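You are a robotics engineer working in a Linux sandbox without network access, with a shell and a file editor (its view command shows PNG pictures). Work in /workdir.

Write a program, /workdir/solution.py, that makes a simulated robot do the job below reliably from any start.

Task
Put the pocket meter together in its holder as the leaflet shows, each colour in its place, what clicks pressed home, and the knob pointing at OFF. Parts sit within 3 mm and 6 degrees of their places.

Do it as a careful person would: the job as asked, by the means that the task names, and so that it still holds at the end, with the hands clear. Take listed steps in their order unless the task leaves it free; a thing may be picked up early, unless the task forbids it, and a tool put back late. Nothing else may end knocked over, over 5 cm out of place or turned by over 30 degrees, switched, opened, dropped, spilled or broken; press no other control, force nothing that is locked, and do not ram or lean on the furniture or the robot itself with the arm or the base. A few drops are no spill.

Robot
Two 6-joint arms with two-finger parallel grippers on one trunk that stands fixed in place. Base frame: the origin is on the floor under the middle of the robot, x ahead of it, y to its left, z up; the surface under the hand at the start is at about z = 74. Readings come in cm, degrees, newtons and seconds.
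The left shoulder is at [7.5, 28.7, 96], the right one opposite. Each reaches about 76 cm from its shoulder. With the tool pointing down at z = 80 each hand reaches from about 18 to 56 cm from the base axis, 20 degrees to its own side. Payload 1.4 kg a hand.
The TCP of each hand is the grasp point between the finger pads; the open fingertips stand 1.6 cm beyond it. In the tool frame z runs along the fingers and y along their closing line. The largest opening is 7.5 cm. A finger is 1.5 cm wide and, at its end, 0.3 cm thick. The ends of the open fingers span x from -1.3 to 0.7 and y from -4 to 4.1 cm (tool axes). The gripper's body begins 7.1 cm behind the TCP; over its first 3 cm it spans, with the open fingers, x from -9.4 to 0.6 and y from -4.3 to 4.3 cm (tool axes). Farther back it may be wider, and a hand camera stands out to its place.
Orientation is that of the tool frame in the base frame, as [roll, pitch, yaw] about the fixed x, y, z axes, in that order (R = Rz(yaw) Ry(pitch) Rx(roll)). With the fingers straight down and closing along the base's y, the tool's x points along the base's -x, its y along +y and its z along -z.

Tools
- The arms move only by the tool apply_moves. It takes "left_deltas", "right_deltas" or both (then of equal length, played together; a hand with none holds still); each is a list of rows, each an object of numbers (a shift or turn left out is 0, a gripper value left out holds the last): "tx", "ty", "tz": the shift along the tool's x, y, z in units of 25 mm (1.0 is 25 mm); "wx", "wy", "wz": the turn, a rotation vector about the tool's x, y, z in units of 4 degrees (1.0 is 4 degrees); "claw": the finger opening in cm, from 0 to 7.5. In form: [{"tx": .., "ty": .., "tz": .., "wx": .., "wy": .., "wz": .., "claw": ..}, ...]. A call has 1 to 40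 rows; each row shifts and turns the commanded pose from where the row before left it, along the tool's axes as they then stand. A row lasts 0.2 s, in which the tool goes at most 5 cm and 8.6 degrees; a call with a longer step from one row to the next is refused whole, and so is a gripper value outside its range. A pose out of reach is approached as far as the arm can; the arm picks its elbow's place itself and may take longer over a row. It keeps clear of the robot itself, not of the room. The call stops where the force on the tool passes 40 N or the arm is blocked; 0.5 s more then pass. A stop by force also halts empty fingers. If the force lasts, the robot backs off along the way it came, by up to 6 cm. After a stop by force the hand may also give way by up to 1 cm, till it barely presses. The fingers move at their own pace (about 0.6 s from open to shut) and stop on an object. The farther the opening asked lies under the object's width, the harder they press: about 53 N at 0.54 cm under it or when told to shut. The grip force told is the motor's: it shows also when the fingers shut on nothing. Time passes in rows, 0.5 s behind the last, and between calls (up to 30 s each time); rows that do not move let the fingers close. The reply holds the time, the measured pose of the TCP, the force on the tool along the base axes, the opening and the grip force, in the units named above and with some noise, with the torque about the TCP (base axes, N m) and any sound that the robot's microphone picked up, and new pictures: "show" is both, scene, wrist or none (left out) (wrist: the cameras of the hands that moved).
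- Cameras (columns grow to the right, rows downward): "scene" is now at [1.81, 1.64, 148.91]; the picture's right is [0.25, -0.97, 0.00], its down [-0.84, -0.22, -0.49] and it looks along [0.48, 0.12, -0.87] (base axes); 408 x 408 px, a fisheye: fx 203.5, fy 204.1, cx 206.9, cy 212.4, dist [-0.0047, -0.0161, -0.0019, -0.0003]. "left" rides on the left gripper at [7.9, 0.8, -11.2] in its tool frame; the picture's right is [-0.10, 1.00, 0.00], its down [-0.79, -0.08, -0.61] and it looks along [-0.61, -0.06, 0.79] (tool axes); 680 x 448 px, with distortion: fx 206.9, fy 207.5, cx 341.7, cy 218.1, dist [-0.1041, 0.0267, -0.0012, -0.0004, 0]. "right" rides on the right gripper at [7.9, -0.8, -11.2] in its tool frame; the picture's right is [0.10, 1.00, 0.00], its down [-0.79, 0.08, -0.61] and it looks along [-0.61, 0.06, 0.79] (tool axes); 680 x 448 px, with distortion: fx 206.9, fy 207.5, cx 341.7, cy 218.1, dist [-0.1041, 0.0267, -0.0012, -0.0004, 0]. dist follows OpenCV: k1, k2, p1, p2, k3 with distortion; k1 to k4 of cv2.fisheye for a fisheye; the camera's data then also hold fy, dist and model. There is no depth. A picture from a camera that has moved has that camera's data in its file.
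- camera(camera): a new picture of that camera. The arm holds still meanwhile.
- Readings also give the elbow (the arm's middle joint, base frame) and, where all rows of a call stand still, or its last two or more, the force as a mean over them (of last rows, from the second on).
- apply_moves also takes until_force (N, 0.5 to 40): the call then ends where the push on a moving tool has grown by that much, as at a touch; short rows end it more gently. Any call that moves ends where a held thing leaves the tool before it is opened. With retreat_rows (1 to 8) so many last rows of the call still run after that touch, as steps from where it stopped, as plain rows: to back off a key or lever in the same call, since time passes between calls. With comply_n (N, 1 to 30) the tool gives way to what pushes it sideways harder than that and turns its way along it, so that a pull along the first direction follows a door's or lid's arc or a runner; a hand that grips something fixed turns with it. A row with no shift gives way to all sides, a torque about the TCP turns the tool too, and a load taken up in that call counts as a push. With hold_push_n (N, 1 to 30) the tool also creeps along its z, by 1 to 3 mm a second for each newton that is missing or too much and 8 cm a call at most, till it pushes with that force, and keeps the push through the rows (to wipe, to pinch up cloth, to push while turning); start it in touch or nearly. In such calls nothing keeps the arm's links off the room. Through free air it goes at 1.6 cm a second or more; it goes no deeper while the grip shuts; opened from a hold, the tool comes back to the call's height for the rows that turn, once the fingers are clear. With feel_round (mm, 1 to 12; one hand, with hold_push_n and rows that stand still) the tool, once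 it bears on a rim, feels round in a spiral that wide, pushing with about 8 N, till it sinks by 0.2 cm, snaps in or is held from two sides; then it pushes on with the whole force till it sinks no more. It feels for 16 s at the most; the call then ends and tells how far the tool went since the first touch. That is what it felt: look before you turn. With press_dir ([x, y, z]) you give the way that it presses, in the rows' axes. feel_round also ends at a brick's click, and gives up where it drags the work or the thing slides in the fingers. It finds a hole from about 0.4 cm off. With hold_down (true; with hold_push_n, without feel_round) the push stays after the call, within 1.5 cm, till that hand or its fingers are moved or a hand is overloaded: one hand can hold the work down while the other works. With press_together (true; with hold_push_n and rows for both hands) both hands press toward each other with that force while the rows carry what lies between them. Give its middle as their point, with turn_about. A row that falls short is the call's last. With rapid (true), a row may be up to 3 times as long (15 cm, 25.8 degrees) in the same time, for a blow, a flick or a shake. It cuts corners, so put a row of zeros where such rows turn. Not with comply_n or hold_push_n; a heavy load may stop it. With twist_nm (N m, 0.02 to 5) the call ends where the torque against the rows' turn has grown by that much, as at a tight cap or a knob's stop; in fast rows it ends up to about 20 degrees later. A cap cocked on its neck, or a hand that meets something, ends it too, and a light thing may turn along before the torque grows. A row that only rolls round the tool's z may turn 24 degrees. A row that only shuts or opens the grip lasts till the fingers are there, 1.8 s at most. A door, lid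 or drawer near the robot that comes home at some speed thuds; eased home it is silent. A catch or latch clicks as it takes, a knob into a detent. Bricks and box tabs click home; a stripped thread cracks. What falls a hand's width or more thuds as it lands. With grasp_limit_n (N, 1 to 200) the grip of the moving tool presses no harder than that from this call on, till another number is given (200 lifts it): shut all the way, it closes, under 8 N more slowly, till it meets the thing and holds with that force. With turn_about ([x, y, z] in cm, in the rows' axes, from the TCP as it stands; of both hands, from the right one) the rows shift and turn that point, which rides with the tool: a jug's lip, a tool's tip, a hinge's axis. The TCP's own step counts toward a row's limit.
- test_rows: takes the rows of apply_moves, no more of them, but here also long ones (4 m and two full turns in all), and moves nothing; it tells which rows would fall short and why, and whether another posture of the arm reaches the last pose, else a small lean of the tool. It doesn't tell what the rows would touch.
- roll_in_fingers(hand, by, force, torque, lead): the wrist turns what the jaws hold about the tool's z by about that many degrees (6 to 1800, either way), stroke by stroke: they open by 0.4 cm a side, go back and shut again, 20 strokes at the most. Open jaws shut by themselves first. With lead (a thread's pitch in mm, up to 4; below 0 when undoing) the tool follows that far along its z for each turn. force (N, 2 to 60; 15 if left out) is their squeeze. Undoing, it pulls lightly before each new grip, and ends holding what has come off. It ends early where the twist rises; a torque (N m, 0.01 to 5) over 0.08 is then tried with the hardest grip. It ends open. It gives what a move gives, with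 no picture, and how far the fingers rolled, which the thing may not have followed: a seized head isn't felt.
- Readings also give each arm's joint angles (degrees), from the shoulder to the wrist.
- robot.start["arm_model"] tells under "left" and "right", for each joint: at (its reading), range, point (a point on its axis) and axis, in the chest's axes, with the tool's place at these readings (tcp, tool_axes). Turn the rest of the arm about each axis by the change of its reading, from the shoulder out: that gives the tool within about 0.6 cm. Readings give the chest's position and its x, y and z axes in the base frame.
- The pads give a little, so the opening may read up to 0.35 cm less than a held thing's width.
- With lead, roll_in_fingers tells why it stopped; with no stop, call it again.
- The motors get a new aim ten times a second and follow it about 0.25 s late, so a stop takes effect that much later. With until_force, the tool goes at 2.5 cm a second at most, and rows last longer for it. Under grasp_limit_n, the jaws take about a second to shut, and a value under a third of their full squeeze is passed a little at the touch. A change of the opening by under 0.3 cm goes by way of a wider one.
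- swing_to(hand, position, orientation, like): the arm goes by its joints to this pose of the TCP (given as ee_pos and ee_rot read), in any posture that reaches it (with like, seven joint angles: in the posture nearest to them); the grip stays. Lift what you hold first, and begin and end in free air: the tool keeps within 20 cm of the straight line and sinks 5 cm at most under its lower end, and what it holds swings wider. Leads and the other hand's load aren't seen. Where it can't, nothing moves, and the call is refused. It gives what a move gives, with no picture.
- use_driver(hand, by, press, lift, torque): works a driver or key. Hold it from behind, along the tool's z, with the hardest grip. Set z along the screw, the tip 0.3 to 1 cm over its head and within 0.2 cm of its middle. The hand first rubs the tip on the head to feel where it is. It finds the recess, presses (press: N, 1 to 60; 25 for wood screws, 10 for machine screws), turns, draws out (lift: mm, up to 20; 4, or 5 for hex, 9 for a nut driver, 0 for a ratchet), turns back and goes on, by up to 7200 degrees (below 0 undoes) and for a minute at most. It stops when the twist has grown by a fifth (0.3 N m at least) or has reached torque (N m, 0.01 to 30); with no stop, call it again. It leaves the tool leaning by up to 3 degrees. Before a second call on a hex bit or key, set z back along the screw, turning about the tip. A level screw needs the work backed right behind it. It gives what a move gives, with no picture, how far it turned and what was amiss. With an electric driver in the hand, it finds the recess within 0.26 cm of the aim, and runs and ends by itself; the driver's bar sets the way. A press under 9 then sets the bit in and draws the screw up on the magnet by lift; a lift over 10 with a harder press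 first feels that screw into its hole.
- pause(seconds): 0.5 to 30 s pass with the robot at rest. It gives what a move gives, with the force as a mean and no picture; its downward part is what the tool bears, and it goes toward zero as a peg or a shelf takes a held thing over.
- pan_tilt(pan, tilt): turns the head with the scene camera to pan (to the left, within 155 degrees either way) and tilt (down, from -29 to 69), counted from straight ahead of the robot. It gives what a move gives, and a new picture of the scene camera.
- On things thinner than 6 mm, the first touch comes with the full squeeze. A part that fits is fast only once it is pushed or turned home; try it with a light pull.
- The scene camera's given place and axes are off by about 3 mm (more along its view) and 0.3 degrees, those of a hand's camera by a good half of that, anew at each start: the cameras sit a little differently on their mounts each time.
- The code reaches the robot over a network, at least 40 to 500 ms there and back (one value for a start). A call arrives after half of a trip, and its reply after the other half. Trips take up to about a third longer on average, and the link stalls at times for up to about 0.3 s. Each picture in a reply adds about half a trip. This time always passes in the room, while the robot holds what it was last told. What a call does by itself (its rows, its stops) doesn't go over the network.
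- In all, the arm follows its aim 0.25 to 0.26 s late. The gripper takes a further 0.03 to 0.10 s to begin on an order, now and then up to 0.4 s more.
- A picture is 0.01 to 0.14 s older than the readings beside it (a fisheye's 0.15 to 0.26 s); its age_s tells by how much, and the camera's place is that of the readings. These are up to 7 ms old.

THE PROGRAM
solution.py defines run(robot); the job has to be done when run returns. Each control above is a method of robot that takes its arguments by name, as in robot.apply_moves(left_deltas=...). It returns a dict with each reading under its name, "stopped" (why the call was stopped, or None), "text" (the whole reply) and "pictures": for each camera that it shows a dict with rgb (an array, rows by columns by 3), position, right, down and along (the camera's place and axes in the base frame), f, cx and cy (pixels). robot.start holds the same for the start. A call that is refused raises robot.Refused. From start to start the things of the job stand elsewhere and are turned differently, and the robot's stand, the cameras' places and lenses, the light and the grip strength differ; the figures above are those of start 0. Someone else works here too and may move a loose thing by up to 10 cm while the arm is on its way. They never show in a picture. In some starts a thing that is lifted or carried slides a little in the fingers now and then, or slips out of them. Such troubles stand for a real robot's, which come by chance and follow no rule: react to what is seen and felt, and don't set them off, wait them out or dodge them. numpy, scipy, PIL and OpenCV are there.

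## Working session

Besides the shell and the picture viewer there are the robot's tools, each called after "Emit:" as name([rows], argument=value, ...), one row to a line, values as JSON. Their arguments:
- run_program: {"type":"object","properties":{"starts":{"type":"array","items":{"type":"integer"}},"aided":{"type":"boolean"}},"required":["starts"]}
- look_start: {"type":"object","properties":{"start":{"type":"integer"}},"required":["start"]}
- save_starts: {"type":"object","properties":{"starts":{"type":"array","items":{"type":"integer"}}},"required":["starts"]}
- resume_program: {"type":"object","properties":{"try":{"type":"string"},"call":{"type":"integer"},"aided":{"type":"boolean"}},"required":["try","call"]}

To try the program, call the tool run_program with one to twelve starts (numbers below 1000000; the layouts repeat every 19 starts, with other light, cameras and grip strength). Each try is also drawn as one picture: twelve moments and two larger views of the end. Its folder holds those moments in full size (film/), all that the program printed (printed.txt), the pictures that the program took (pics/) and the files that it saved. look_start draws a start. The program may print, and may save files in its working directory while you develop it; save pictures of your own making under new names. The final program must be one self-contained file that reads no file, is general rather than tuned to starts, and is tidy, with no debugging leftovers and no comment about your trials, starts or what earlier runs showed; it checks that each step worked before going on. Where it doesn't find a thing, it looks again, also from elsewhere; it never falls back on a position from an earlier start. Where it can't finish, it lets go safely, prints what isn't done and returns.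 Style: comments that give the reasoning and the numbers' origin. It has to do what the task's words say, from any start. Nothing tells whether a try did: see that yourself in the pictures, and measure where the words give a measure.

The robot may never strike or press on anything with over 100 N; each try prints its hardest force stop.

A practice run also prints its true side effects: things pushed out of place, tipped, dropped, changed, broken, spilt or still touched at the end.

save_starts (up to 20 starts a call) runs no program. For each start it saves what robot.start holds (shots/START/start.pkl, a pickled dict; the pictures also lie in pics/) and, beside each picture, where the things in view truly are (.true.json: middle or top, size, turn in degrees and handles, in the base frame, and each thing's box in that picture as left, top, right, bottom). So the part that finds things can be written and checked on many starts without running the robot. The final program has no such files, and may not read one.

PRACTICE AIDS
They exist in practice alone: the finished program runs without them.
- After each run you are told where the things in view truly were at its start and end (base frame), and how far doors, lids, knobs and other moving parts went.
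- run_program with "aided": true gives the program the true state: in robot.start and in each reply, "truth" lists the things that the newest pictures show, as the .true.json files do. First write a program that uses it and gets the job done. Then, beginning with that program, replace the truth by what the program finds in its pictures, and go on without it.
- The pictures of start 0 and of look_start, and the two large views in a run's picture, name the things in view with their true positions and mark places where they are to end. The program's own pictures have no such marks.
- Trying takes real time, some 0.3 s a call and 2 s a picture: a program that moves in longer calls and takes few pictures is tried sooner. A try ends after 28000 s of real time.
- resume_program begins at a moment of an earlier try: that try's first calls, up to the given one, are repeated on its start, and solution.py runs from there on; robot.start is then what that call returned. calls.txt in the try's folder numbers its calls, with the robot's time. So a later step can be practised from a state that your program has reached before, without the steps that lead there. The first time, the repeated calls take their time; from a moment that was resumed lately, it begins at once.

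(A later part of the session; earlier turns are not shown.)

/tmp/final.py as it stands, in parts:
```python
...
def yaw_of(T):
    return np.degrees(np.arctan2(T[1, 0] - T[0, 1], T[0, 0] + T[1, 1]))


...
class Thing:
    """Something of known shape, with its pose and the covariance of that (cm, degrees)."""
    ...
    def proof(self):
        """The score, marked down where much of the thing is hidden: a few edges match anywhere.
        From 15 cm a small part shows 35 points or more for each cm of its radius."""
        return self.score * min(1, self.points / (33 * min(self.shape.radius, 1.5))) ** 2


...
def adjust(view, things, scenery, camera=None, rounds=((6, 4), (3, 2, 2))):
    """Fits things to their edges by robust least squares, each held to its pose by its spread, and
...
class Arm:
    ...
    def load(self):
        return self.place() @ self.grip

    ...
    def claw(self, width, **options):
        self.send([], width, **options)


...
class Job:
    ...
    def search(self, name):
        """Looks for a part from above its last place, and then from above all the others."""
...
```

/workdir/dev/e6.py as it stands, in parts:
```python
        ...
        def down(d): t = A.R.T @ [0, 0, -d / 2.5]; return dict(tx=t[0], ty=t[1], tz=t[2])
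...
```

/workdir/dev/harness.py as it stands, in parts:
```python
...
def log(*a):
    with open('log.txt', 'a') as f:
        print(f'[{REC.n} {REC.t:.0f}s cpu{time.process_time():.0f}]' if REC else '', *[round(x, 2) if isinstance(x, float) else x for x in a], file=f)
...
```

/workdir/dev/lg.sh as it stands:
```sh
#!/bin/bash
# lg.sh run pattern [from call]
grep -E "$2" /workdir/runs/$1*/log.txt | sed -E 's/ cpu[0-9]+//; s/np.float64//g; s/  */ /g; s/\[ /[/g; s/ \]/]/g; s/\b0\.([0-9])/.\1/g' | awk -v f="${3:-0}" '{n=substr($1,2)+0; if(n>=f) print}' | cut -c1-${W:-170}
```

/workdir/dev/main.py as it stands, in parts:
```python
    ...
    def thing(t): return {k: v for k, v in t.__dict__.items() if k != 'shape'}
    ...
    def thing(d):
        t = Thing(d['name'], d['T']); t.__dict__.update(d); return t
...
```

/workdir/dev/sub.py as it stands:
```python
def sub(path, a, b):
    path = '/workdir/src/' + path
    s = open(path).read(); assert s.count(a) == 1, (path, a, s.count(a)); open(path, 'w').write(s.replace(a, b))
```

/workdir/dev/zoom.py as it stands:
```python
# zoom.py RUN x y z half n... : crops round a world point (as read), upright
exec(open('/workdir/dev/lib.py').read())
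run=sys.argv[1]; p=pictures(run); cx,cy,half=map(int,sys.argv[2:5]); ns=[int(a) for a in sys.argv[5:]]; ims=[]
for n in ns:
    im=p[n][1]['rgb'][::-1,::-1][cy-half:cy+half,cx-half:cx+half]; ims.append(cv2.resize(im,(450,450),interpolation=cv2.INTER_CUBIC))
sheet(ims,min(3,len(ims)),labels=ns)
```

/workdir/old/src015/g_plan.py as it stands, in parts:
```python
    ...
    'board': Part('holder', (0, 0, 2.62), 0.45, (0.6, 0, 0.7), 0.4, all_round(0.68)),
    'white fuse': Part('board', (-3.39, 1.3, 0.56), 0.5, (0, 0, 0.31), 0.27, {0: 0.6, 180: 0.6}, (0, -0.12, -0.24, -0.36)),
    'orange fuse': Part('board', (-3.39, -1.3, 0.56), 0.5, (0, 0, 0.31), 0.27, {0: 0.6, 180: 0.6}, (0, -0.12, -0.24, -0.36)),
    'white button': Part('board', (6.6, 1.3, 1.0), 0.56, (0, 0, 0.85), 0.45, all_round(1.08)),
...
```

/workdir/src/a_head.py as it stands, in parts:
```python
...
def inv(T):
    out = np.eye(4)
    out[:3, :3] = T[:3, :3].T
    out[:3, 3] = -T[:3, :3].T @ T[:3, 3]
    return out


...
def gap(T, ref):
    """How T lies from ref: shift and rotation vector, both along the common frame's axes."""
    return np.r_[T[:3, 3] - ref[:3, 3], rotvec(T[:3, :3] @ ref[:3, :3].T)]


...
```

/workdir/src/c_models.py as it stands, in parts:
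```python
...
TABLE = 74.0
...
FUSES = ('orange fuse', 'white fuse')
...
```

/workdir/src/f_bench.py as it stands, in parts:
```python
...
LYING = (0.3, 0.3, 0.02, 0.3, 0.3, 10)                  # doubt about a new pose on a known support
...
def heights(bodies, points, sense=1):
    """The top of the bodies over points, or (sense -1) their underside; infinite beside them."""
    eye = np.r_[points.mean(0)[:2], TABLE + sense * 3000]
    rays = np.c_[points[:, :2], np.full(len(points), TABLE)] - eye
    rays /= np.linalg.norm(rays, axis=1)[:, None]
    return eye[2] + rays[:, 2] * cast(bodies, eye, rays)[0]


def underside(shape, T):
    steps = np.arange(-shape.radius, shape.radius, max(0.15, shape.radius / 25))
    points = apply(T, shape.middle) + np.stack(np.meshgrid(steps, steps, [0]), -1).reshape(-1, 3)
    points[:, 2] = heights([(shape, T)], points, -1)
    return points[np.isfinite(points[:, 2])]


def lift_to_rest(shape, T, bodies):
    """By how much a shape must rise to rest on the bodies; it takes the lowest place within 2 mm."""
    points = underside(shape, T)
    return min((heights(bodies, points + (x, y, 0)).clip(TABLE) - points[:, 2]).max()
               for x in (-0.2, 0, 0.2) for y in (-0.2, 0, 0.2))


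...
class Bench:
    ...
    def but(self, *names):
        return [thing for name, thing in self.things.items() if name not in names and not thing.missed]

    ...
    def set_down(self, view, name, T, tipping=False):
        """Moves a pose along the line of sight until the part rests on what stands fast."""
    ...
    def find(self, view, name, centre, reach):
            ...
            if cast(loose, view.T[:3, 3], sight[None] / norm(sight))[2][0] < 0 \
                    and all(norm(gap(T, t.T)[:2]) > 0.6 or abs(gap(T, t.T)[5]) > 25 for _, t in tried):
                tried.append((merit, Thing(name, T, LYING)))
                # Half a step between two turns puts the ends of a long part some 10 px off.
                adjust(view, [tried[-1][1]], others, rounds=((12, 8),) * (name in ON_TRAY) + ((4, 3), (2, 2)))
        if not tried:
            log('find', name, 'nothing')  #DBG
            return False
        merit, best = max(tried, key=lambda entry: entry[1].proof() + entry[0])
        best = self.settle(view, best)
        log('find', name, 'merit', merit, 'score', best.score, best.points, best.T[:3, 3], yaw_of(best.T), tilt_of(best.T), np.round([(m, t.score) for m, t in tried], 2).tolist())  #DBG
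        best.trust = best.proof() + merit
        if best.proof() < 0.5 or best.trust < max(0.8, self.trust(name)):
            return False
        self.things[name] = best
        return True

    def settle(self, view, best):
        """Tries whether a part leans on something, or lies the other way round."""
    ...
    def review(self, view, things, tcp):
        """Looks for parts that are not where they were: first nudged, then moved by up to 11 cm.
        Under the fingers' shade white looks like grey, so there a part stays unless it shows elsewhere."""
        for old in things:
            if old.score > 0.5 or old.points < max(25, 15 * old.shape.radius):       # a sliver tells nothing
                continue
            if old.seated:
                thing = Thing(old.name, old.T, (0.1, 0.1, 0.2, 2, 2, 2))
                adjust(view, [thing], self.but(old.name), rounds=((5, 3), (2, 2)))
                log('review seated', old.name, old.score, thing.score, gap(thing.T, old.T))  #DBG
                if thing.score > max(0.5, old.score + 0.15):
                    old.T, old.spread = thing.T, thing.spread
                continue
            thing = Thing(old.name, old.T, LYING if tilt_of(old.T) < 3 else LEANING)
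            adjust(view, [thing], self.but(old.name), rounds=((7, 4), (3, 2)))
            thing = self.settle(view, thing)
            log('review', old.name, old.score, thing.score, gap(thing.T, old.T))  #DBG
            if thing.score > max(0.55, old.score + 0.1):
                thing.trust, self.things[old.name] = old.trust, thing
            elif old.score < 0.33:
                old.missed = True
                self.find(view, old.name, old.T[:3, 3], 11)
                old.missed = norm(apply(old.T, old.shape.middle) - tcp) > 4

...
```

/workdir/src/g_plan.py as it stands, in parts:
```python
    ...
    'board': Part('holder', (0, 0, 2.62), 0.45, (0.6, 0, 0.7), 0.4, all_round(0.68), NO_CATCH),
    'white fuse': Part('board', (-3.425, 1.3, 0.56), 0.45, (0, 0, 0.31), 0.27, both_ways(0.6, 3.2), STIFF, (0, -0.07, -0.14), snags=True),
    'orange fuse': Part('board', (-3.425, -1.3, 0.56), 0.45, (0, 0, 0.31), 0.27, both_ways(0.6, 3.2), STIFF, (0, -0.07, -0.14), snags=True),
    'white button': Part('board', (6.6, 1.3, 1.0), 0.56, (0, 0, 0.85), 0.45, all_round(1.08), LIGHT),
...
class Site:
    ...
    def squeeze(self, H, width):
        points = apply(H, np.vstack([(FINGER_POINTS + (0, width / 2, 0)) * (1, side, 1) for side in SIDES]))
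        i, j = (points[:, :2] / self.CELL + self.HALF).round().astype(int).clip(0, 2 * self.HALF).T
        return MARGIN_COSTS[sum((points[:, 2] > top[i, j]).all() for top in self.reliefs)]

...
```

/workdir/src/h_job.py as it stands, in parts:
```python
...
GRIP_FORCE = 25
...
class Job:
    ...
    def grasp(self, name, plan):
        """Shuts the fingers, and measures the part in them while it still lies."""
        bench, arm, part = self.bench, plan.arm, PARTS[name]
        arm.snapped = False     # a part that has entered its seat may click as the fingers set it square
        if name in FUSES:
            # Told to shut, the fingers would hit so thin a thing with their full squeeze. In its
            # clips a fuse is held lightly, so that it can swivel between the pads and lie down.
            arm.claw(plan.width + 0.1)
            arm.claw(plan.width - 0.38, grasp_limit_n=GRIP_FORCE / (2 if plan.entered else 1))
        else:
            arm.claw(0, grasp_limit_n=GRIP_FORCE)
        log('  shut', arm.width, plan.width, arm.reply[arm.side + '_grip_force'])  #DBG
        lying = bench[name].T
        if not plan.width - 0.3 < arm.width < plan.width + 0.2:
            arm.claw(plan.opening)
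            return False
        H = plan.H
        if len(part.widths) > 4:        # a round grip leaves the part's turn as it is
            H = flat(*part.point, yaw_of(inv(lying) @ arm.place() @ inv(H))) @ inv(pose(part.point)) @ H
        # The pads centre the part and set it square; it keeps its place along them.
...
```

```bash
cd /workdir && export OMP_NUM_THREADS=1 OPENBLAS_NUM_THREADS=1; cat > dev/t_fx.py <<'EOF'
# fuse's place along its cradle, look by look
exec(open('/workdir/dev/lib.py').read())
for p in sys.argv[1:]:
    L=pickle.load(open(p,'rb'))
    for f in FUSES:
        o=[]; last=None
        for n,l in L.items():
            if f in l['things'] and l['things'][f][1]: break
            T=l['T']@inv(l['mount'])@l['grip'] if l['held']==f else l['things'][f][0] if f in l['things'] else None
            if T is None: continue
            M=inv(l['things']['mat'][0])@T; x=M[0,3]+8.2; z=M[2,3]-1.56
            if last is None or abs(x-last)>.015 or l['held']==f: o.append(f"{n}{'H' if l['held']==f else ''}:{x*10:+.1f}"); last=x
            if l['held']==f: o.append(f'z{z*10:+.1f} yaw{yaw_of(M):.0f} y{M[1,3]:.2f}'); break
        print(p[11:-4],f[0],' '.join(o))
EOF
python dev/t_fx.py /tmp/looks_0[23]*.pkl | cut -c1-170
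```

```text
025_start165 o 14:+0.1 29:-0.1
025_start165 w 14:+0.0 16:-0.1 20:-0.3
026_start154 o 14:-0.2
026_start154 w 14:+0.2
028_start163 o 18:-0.4 22:-0.7 24:-0.4 32:+0.7 34:+0.4
028_start163 w 18:-0.5 22:+3.6 24:-2.0
028_start166 o 14:-0.3 26:+0.1 40:+0.3 45:+0.1 54:+0.3 63:-0.0 83:-0.2
028_start166 w 14:+0.0 26:+0.2 34:+0.3 54:+0.5 63:+0.2 69H:+0.1 z-0.2 yaw-0 y1.99
029_start182 o 
029_start182 w 
031_start205 o 16:-1.0 30:-0.7 37:-0.9 47:-0.7 55:-0.5 70:-1.1 72:-1.4 75:-1.5
031_start205 w 16:-0.4 18:-0.1 33:+0.1 55:+0.3 70:-0.9 72:-1.1 75H:-0.9 z+3.1 yaw2 y1.97
032_start209 o 14:-0.3 16:-0.1 19:+0.3 51:+0.1 70:-0.2 85:-0.4 109H:-0.7 z+0.5 yaw1 y5.99
032_start209 w 14:+0.0 19:+0.5 21:+0.3 28:+0.4 59:+0.1 62:+0.2 64:+0.0 70H:-0.1 z+0.5 yaw1 y2.01
032_start213 o 14:-0.3
032_start213 w 14:+0.0 16:-0.2
035_start209 o 14:+0.1 29:-0.0 80:-0.2 100H:-0.2 z+0.5 yaw-0 y5.99
035_start209 w 14:+0.1 20:-0.4 45:-0.3 57:-0.1 59:-0.2 77H:-0.4 z+0.7 yaw-0 y1.97
035_start214 o 18:-0.2 20:-0.1 44:+0.1 75:+0.3 94:+0.2 107H:+0.2 z+0.3 yaw-3 y6.00
035_start214 w 18:+0.1 47:+0.3 70:-0.0 73:+0.2 79H:+0.4 z+0.1 yaw-0 y1.95
035_start216 o 14:+0.0 30:+0.3 38:+0.4 50:+0.2 71:+0.4 76:+0.2 99H:+0.4 z+0.3 yaw0 y5.95
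035_start216 w 14:+0.2 19:+0.0 33:+0.3 50:+0.1 71H:+0.4 z+0.2 yaw0 y2.00
035_start241 o 14:+0.2 29:+0.0 41:-0.1 58:+0.0 72:+0.2 74:+0.4 81:+0.2 97:-0.0 131:+0.2 136H:+0.3 z-0.1 yaw-0 y5.97
035_start241 w 14:+0.2 16:+0.0 19:-0.2 21:-0.3 58:+0.1 60:-0.0 66:-0.2 72:-0.0 74:+0.1 78H:+0.1 z+0.3 yaw0 y1.97
035_start255 o 14:-0.1 27:+0.2 48:+0.4 58:+0.6 101:+0.8 103:+0.9 135:+0.5 137:+0.7 142H:+0.6 z-0.4 yaw1 y5.96
035_start255 w 14:-0.7 16:+0.1 30:+0.2 48:+0.4 58:+0.6 68:+0.3 74H:+0.4 z+0.2 yaw0 y2.01
035_start264 o 14:-0.3 17:+3.0 25:+5.2 28:+4.8 30:-0.2 58:+0.0 78:+0.2 81:+0.0 99:+0.2 102:-0.0 119:+0.2 123H:+0.2 z+0.3 yaw0 y5.99
035_start264 w 14:+0.2 25:+0.0 35:-0.1 56:+0.2 60:+0.0 78H:+0.2 z+0.4 yaw1 y2.02
036_start224 o 18:-0.3 26:-0.1 38:+0.1 40:+0.3 75:-0.5 77:-0.9 142:-1.0 145:-0.9
036_start224 w 18:-0.2 20:-0.7 38:-0.5 40:-0.4 75:-1.5 77:-1.7 84H:-1.7 z+3.0 yaw-1 y1.97
```

```bash
cd /workdir && python - <<'EOF'
import glob,re,collections
rows=[]
for d in sorted(glob.glob('runs/0[23]*')):
    if int(d[5:8])<25 or int(d[5:8])>34: continue
    try: L=open(d+'/log.txt').read().split('\n')
    except: continue
    for f in ('white fuse','orange fuse'):
        z=None; on=False; ev=[]
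        for l in L:
            m=re.search(r'find %s merit.*?\[ ?([-\d.]+) +([-\d.]+) +([-\d.]+) *\]'%f,l)
            if m and not on and not ev and float(re.search(r'score ([\d.]+)',l)[1])>.5: z=float(m[3])
            if 'PLAN' in l: on=('PLAN '+f) in l; ev+=['P' if 'True' in l else 'r']*on
            if on and re.search(r'\]   in ',l): ev.append('i')
            if on and re.search(r'\]   (press\d+|in) .*True$',l): ev.append('!')
        if ev: rows.append((z,d[5:],f[0],''.join(ev)))
g=collections.defaultdict(list)
for z,d,f,e in rows: g[round((z or 0)*20)/20].append((d.replace('_start','/'),f,e))
for z in sorted(g): print(z,len(g[z]),'first-try',sum(e in('Pi!','riPi!') for _,_,e in g[z]),[x for x in g[z] if x[2] not in('Pi!','riPi!')])
EOF
```

```text
74.8 1 first-try 0 [('032/210', 'o', 'PPPPi!')]
75.55 49 first-try 43 [('026/155', 'o', 'PiPPPPP'), ('028/166', 'o', 'PPPPPP'), ('032/213', 'o', 'PiP!'), ('032/222', 'w', 'PPPPPPP'), ('033/235', 'w', 'PiP'), ('034/255', 'w', 'PiP')]
75.7 6 first-try 6 []
75.75 22 first-try 21 [('032/209', 'o', 'PiPriiiiiPPPPPPP')]
75.8 3 first-try 3 []
75.85 9 first-try 7 [('027/177', 'w', 'PPi!'), ('033/243', 'o', 'Piii!')]
75.9 7 first-try 4 [('030/186', 'w', 'PiPP'), ('031/205', 'w', 'PiiiP!'), ('032/224', 'w', 'Piii!')]
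```

```bash
cd /workdir && python - <<'EOF'
import glob,re,collections
g=collections.defaultdict(collections.Counter)
for d in sorted(glob.glob('runs/03*')):
    try: L=open(d+'/log.txt').read().split('\n')
    except: continue
    z={}
    for l in L:
        if 'PLAN' in l: break
        m=re.search(r'find (.*?) merit ([\d.]+) score ([\d.]+).*?\[ ?([-\d.]+) +([-\d.]+) +([-\d.]+) *\]',l)
        if m and float(m[3])>.5 and float(m[2])+float(m[3])>z.get(m[1],(0,0))[0]: z[m[1]]=(float(m[2])+float(m[3]),float(m[6]))
    for k,(t,v) in z.items(): g[k][round(v*20)/20]+=1
for k in g: print(k,sorted(g[k].items()))
EOF
```

```text
board [(75.8, 45)]
front shell [(74.8, 22), (74.85, 23)]
battery [(74.8, 45)]
rotor [(74.8, 45)]
knob [(74.8, 27), (74.9, 14), (74.95, 3)]
display [(74.8, 38), (74.85, 2), (75.25, 2), (75.35, 2), (75.55, 1)]
orange fuse [(75.55, 25), (75.75, 12), (75.8, 2), (75.85, 3), (75.9, 3)]
white fuse [(75.55, 25), (75.75, 12), (75.8, 2), (75.85, 1), (75.9, 5)]
black collar [(74.8, 45)]
red collar [(74.8, 45)]
black button [(74.8, 45)]
white button [(74.8, 45)]
```

```bash
cd /workdir && grep -l -E "left the tool|fingers are empty" runs/*/log.txt | while read f; do echo "$f: $(grep -E 'INTERRUPTED.*(left the tool|fingers are empty)' $f | sed -E 's/ cpu[0-9]+//; s/stopped in row/row/; s/: the held.*//' | head -3 | tr '\n' ';') => $(grep -v '^$' $(dirname $f)/printed.txt | head -2 | tr '\n' ' ' | cut -c1-90)"; done; ls -d runs/* | wc -l; grep -c SLID runs/0[23]*/log.txt | grep -v ':0' | wc -l; grep -h "thud" runs/*/calls.txt | wc -l;  grep -l "thud" runs/*/calls.txt
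```

```text
runs/015_start33/log.txt:  => ution.py", line 799, in follow     self.send(aims, **options) 
runs/017_start33/log.txt: [27 66s] INTERRUPTED battery row 7 (right hand); => ake_plan(bench, self.arms, name), {thing.name: thing.T for thing in bench.loose()}        
runs/020_start122/log.txt: [300 582s] INTERRUPTED front shell row 8 (left hand); => The meter is together, with the knob at OFF. 
runs/032_start222/log.txt: [58 154s] INTERRUPTED board row 9 (left hand); => Stopped at white fuse: it could not be gripped. Not in place: white fuse, orange fuse, whi
runs/036_start186/log.txt: [30 61s] INTERRUPTED battery row 9 (left hand); => Stopped at battery: it is nowhere to be seen. Not in place: battery, board, white fuse, or
121
37
0
```

```bash
cd /workdir && grep -h -B12 "left the tool;" runs/015_start33/log.txt | grep -E "PLAN|shut" | tail -2 | cut -c1-120; for r in 017_start33 020_start122 032_start222; do W=170 dev/lg.sh $r 'INTERR|find (batt|front|board)|recall|shut' | grep -A5 INTERR | head -7; echo; done; python - <<'EOF'
import glob,re,collections
c=collections.Counter(); ex=[]
for d in sorted(glob.glob('/workdir/runs/0[23]*')):
    name=None
    try: L=open(d+'/log.txt')
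    except: continue
    for l in L:
        m=re.search(r'PLAN (.*?) (True|False)',l)
        if m: name=m[1]
        if 'SLID' in l:
            v=[float(x) for x in re.findall(r'\[([^\]]*)\]',l)[-1].split()]
            if abs(v[2])>.12: c[name]+=1; ex.append((d[-12:].replace('_start','/'),name[:7],v[2]))
print(c); print(ex)
EOF
```

```text
[242 626s cpu116]   shut 5.98 6.0 21.6
[27 66s] INTERRUPTED battery stopped in row 7 (right hand): the held thing left the tool; the commanded pose is now the measured one
[29 68s] find battery merit .57 score .8 198 [43.33 -6.03 74.8] -60.25 .06 [[.57, .8], [.4, .64], [.32, .19], [.31, .2]]
[37 86s] shut 2.57 2.62 22.0
[72 161s] shut .78 .68 30.9
[101 212s] shut .54 .6 26.9

[300 582s] INTERRUPTED front shell stopped in row 8 (left hand): the held thing left the tool; the commanded pose is now the measured one
[302 584s] find front shell merit .58 score .91 383 [47.99 25.91 74.84] -1.07 .13 [[.58, .91], [.5, .39], [.33, .3]]
[309 598s] shut 5.95 6.0 21.9
[333 645s] shut .77 .9 35.0
[351 690s] shut .8 .9 40.9
[377 732s] shut 1.48 1.56 21.3

[58 154s] INTERRUPTED board stopped in row 9 (left hand): the held thing left the tool; the commanded pose is now the measured one
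[60 156s] find board merit .48 score .79 528 [44.77 21.19 75.81] -22.67 .06 [[.48, .79], [.39, .34], [.39, .25], [.34, .25], [.32, .22]]
[75 190s] shut .79 .68 22.2

Counter({'battery': 6, 'display': 6, 'white button': 4, 'black button': 2, 'orange fuse': 1, 'knob': 1, 'front shell': 1, 'rotor': 1, 'white fuse': 1})
[('020/122', 'battery', -0.13), ('020/122', 'white b', 0.15), ('020/128', 'battery', -0.33), ('022/122', 'orange ', -0.26), ('024/137', 'knob', -0.23), ('025/165', 'battery', -0.14), ('025/165', 'white b', -0.18), ('026/158', 'black b', 0.32), ('028/163', 'display', -0.59), ('028/163', 'display', 0.61), ('028/163', 'display', -0.33), ('028/163', 'display', -0.14), ('028/163', 'display', -0.15), ('028/163', 'display', 0.14), ('029/185', 'battery', 0.32), ('030/189', 'battery', 0.3), ('030/192', 'battery', 0.26), ('030/192', 'white b', -0.13), ('033/235', 'front s', 0.64), ('034/249', 'white b', -0.15), ('034/251', 'black b', -0.21), ('034/255', 'rotor', 0.16), ('034/264', 'white f', -0.16)]
```

```bash
cd /workdir && python - <<'EOF'
import glob,re
for d in sorted(glob.glob('runs/03[56]*')):
    o=[]
    for l in open(d+'/log.txt'):
        m=re.search(r'SIDE (\w).*?\[([^\]]*)\]',l[l.index(']')+1:]) if 'SIDE' in l else None
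        if m: o.append(m[1]+'('+' '.join(m[2].split()).replace('0.','.')+')')
        m=re.search(r'\]   (press\d+|in) .*True$',l)
        if m and on: o.append(m[1]+'!')
        if 'PLAN' in l: on='fuse' in l
    print(d[5:],' '.join(o))
EOF
```

```text
035_start209 press7! o((.67, array([ .28, .13, -4.31) press17!
035_start214 press12! o((.61, array([-.22, .15, 5.56) press22!
035_start216 press7! o((.68, array([-.24, .18, 7.46) press17!
035_start241 w((.69, array([-.13, .14, 5.92) w((.65, array([.07, .05, 2.72) press7!
035_start255 w((.71, array([-.21, .14, 5.96) w((.65, array([.09, .08, 3.19) press12!
035_start264 w((.65, array([ .13, .24, -.91) press17! o((.7, array([-.24, .13, 6.78) o((.68, array([-.09, .09, 4.46)
036_start186 
036_start214 press12! o(-.29 .15 7.39) press17!
036_start224 w(.25 .01 -17.49) w(.29 -.07 -18.01) w(.24 -.07 -18.01) w(.25 -.11 -19.12) w(.42 -.1 -2.6)
036_start243 press7! o(.31 .15 -5.61) o(.05 .07 -1.88)
036_start249 w(-.31 .26 4.69) press17! o(.07 .15 -1.64) press7!
036_start251 w(-.2 .24 7.35) w(.11 .13 6.16) press12! press7!
036_start255 w(-.25 .12 6.79) w(.04 .05 4.87) press12! press12!
036_start264 w(.28 .23 -4.52) press8! o(-.17 .15 7.25) o(-.15 .14 7.75) o(-.02 .05 3.43) press12!
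```

```bash
cd /workdir && cp -r src old/src036 && python - <<'EOF'
exec(open('dev/sub.py').read())
sub('f_bench.py','''    points = underside(shape, T)
    return min((heights(bodies, points + (x, y, 0)).clip(TABLE) - points[:, 2]).max()
               for x in (-0.2, 0, 0.2) for y in (-0.2, 0, 0.2))
''','''    steps = np.linspace(-0.2, 0.2, 5)
    points = underside(shape, T)[:, None] + [(x, y, 0) for x in steps for y in steps]
    tops = heights(bodies, points.reshape(-1, 3)).clip(TABLE).reshape(len(points), -1)
    return (tops - points[..., 2]).max(0).min()
''')
sub('f_bench.py','''        merit, best = max(tried, key=lambda entry: entry[1].proof() + entry[0])
        best = self.settle(view, best)
''','''        merit, best = max(tried, key=lambda entry: entry[1].proof() + entry[0])
        # Only now that its turn is known does a fuse drop into the slots of its cradles.
        best = Thing(name, self.set_down(view, name, best.T), LYING)
        adjust(view, [best], others, rounds=((3, 2),))
        best = self.settle(view, best)
''')
sub('f_bench.py','''                adjust(view, [thing], self.but(old.name), rounds=((5, 3), (2, 2)))
                log('review seated', old.name, old.score, thing.score, gap(thing.T, old.T))  #DBG
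                if thing.score > max(0.5, old.score + 0.15):''','''                adjust(view, [thing], self.but(old.name), rounds=((9, 6),) * (old.name == 'board') + ((5, 3), (2, 2)))
                log('review seated', old.name, old.score, thing.score, gap(thing.T, old.T))  #DBG
                # With its many edges the board can't match by chance, and in the hand's shade it shows under half of them.
                if thing.score > max(0.35 if old.name == 'board' else 0.5, old.score + 0.15):''')
sub('g_plan.py',"(-3.425, 1.3, 0.56)","(-3.39, 1.3, 0.56)")
sub('g_plan.py',"(-3.425, -1.3, 0.56)","(-3.39, -1.3, 0.56)")
sub('h_job.py','''        if name in FUSES:
            # Told to shut, the fingers would hit so thin a thing with their full squeeze. In its
            # clips a fuse is held lightly, so that it can swivel between the pads and lie down.
            arm.claw(plan.width + 0.1)
            arm.claw(plan.width - 0.38, grasp_limit_n=GRIP_FORCE / (2 if plan.entered else 1))
        else:
            arm.claw(0, grasp_limit_n=GRIP_FORCE)
''','''        arm.claw(0, grasp_limit_n=GRIP_FORCE)
''')
EOF
export OMP_NUM_THREADS=1 OPENBLAS_NUM_THREADS=1
for r in 035_start209 035_start216 035_start241 036_start224 036_start243 036_start249 036_start251 036_start186; do UPTO=19 python dev/replay.py $r 'find .*(fuse|knob|display)' 0 | cut -c1-75 | grep find; done; python - <<'EOF'
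import glob,re
# first-contact heights of fuses and what followed
for d in sorted(glob.glob('/workdir/runs/0[23]*')):
    if int(d[14:17])<25: continue
    o=[]; on=False
    try: L=open(d+'/log.txt')
    except: continue
    for l in L:
        if 'PLAN' in l: on='fuse True' in l; o.append('|') if on else 0
        if not on: continue
        m=re.search(r'\]   in \[([^\]]*)\]',l)
        if m: v=m[1].split(); o.append(f'in({v[1]} {v[2]})')
        m=re.search(r'height (\S+)',l)
        if m: o.append('h'+m[1])
        if l.strip().endswith('True') and ('press' in l): o.append('!')
    s=' '.join(o).replace('0.','.')
    if re.search(r'h\.(3[3-9]|[4-9])|in\(\S+ \.(4[5-9]|[5-9])',s): print(d[14:],s[:200])
EOF
```

```text
12 find knob merit .55 score .64 131 [ 51.269 -14.408 74.881] 5.74 .01 [[.5
12 find display merit .39 score .74 155 [55.588 -2.064 74.802] 149.64 .04 [
12 find orange fuse merit .49 score .75 64 [4.349 -3.571 75.546] 4.42 .02 [
12 find white fuse merit .67 score .69 58 [4.627 -7.528 75.545] 4.22 .01 [[
14 find display merit .37 score .71 138 [55.563 -2.077 74.801] 147.53 .02 [
16 find display merit .36 score .7 171 [55.476 -1.992 74.8 ] 146.27 .03 [[.
12 find knob merit .54 score .66 130 [ 44.847 -16.775 74.881] 3.88 .04 [[.5
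12 find display merit .37 score .71 157 [ 51.687 -13.92 74.803] 69.17 .08 [
12 find orange fuse merit .44 score .73 60 [34.075 -5.752 75.546] 5.01 .01 
12 find white fuse merit .64 score .75 53 [34.262 -9.692 75.551] 2.17 .01 [
14 find display merit .4 score .64 112 [ 51.672 -13.942 74.802] 69.98 .06 [
16 find display merit .27 score .53 197 [ 51.531 -14.056 74.803] 7.56 .09 [
12 find knob merit .74 score .93 126 [53.166 -1.437 74.8 ] 9.96 .04 [[.74, 
12 find display merit .36 score .68 153 [59.388 -8.06 74.802] 131.81 .05 [[
12 find orange fuse merit .58 score .7 58 [41.43 .143 75.549] 2.34 .01 [[.5
12 find white fuse merit .68 score .69 52 [41.525 -3.86 75.547] 2.46 .01 [[
14 find display merit .22 score .54 101 [59.289 -7.825 74.802] 142.22 .06 [
16 find display merit .33 score .46 169 [59.014 -8.175 74.802] 127.46 .03 [
16 find knob merit .73 score .86 133 [4.566 -4.238 74.8 ] -125.29 .05 [[.73
16 find display merit .29 score .76 182 [4.097 -9.666 74.801] 115.93 .05 [[
16 find orange fuse merit .48 score .68 58 [32.387 2.055 75.549] 12.23 .0 [
16 find white fuse merit .5 score .7 58 [33.055 -1.88 75.547] 8.67 .01 [[.5
18 find display merit .31 score .65 174 [39.906 -9.969 74.801] 116.64 .03 [
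12 find knob merit .72 score .89 136 [4.888 -4.035 74.801] -124.04 .03 [[.7
12 find display merit .28 score .72 183 [4.519 -9.514 74.802] 115.72 .06 [[
12 find orange fuse merit .54 score .77 61 [32.637 2.133 75.548] 11.76 .01 
12 find white fuse merit .5 score .74 60 [33.335 -1.773 75.55 ] 1.43 .01 [[
14 find display merit .36 score .68 171 [4.405 -9.771 74.8 ] 115.96 .02 [[.
16 find display merit .29 score .56 231 [4.662 -9.538 74.8 ] 118.47 .04 [[.
12 find knob merit .73 score .91 136 [39.545 -8.768 74.801] -35.94 .03 [[.7
12 find display merit .21 score .55 174 [ 41.95 -15.697 75.294] 104.33 11.6
12 find orange fuse merit .38 score .63 57 [3.004 -3.169 75.55 ] 1.07 .01 [
12 find white fuse merit .43 score .72 54 [29.908 -7.077 75.547] -4.94 .01 
14 find display merit .24 score .52 180 [ 4.936 -16.124 75.561] 91.87 .03 [
14 find orange fuse merit .45 score .75 57 [29.988 -3.137 75.55 ] 1.16 .0 [
16 find display merit .21 score .59 212 [ 41.627 -15.354 75.561] 111.26 .04
12 find knob merit .61 score .8 140 [35.732 -8.525 74.923] 126.94 29.76 [[.
12 find display merit .34 score .7 147 [ 42.706 -11.595 74.801] 125.77 .06 
12 find orange fuse merit .58 score .73 59 [25.476 .998 75.552] -1.0 .0 [[.
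12 find white fuse merit .62 score .71 55 [25.451 -2.99 75.549] -2.02 .02 [
14 find display merit .3 score .55 107 [ 42.423 -11.625 74.801] 115.37 .03 
16 find display merit .3 score .56 175 [ 42.684 -11.458 74.8 ] 118.8 .01 [[
12 find knob merit .71 score .84 134 [4.647 -4.593 74.801] -124.51 .08 [[.7
12 find display merit .31 score .76 183 [ 4.214 -1.033 74.8 ] 115.7 .01 [[.
12 find orange fuse merit .54 score .76 66 [32.452 1.656 75.547] 11.26 .01 
12 find white fuse merit .51 score .72 58 [33.149 -2.259 75.549] 1.83 .02 [
14 find display merit .33 score .73 168 [ 4.346 -1.174 74.801] 115.46 .04 [
16 find display merit .31 score .51 230 [ 4.251 -1.089 74.801] 117.65 .9 [[
030_start186 | in(-.01 .43) h.45 | | | in(. .18) !
031_start205 | in(. .37) in(. .39) in(-.05 .39) | ! | in(.06 .35) h.35 !
032_start224 | in(.05 .45) h.48 in(.01 .39) h.47 in(.05 .44) ! | in(.03 .28) !
033_start243 | in(.02 .28) ! | in(-.06 .37) h.41 in(-.04 .34) h.42 in(.06 .29) !
035_start214 | in(-.02 .07) h.08 ! | in(.03 .23) h.35 | !
036_start224 | in(-.08 .38) h.44 in(-.03 .39) h.36 in(.01 .36) h.4 in(. .3) h.36 in(-.15 .29) h.34 | | | | |
036_start243 | in(.03 .31) ! | in(-.01 .31) h.36 |
```

```bash
cd /workdir && export OMP_NUM_THREADS=1 OPENBLAS_NUM_THREADS=1; python dev/zoom.py 036_start186 340 262 90 20 34 37 40 42 72 87 90 2>&1 | tail -1; grep camera runs/036_start186/calls.txt | awk '{printf "%s ",$1}' | cut -c1-200
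```

```text
5 7 10 12 14 16 20 22 28 34 37 40 42 57 59 62 64 66 69 72 74 78 81 83 87 90 92 95 97 99 102 104 
```

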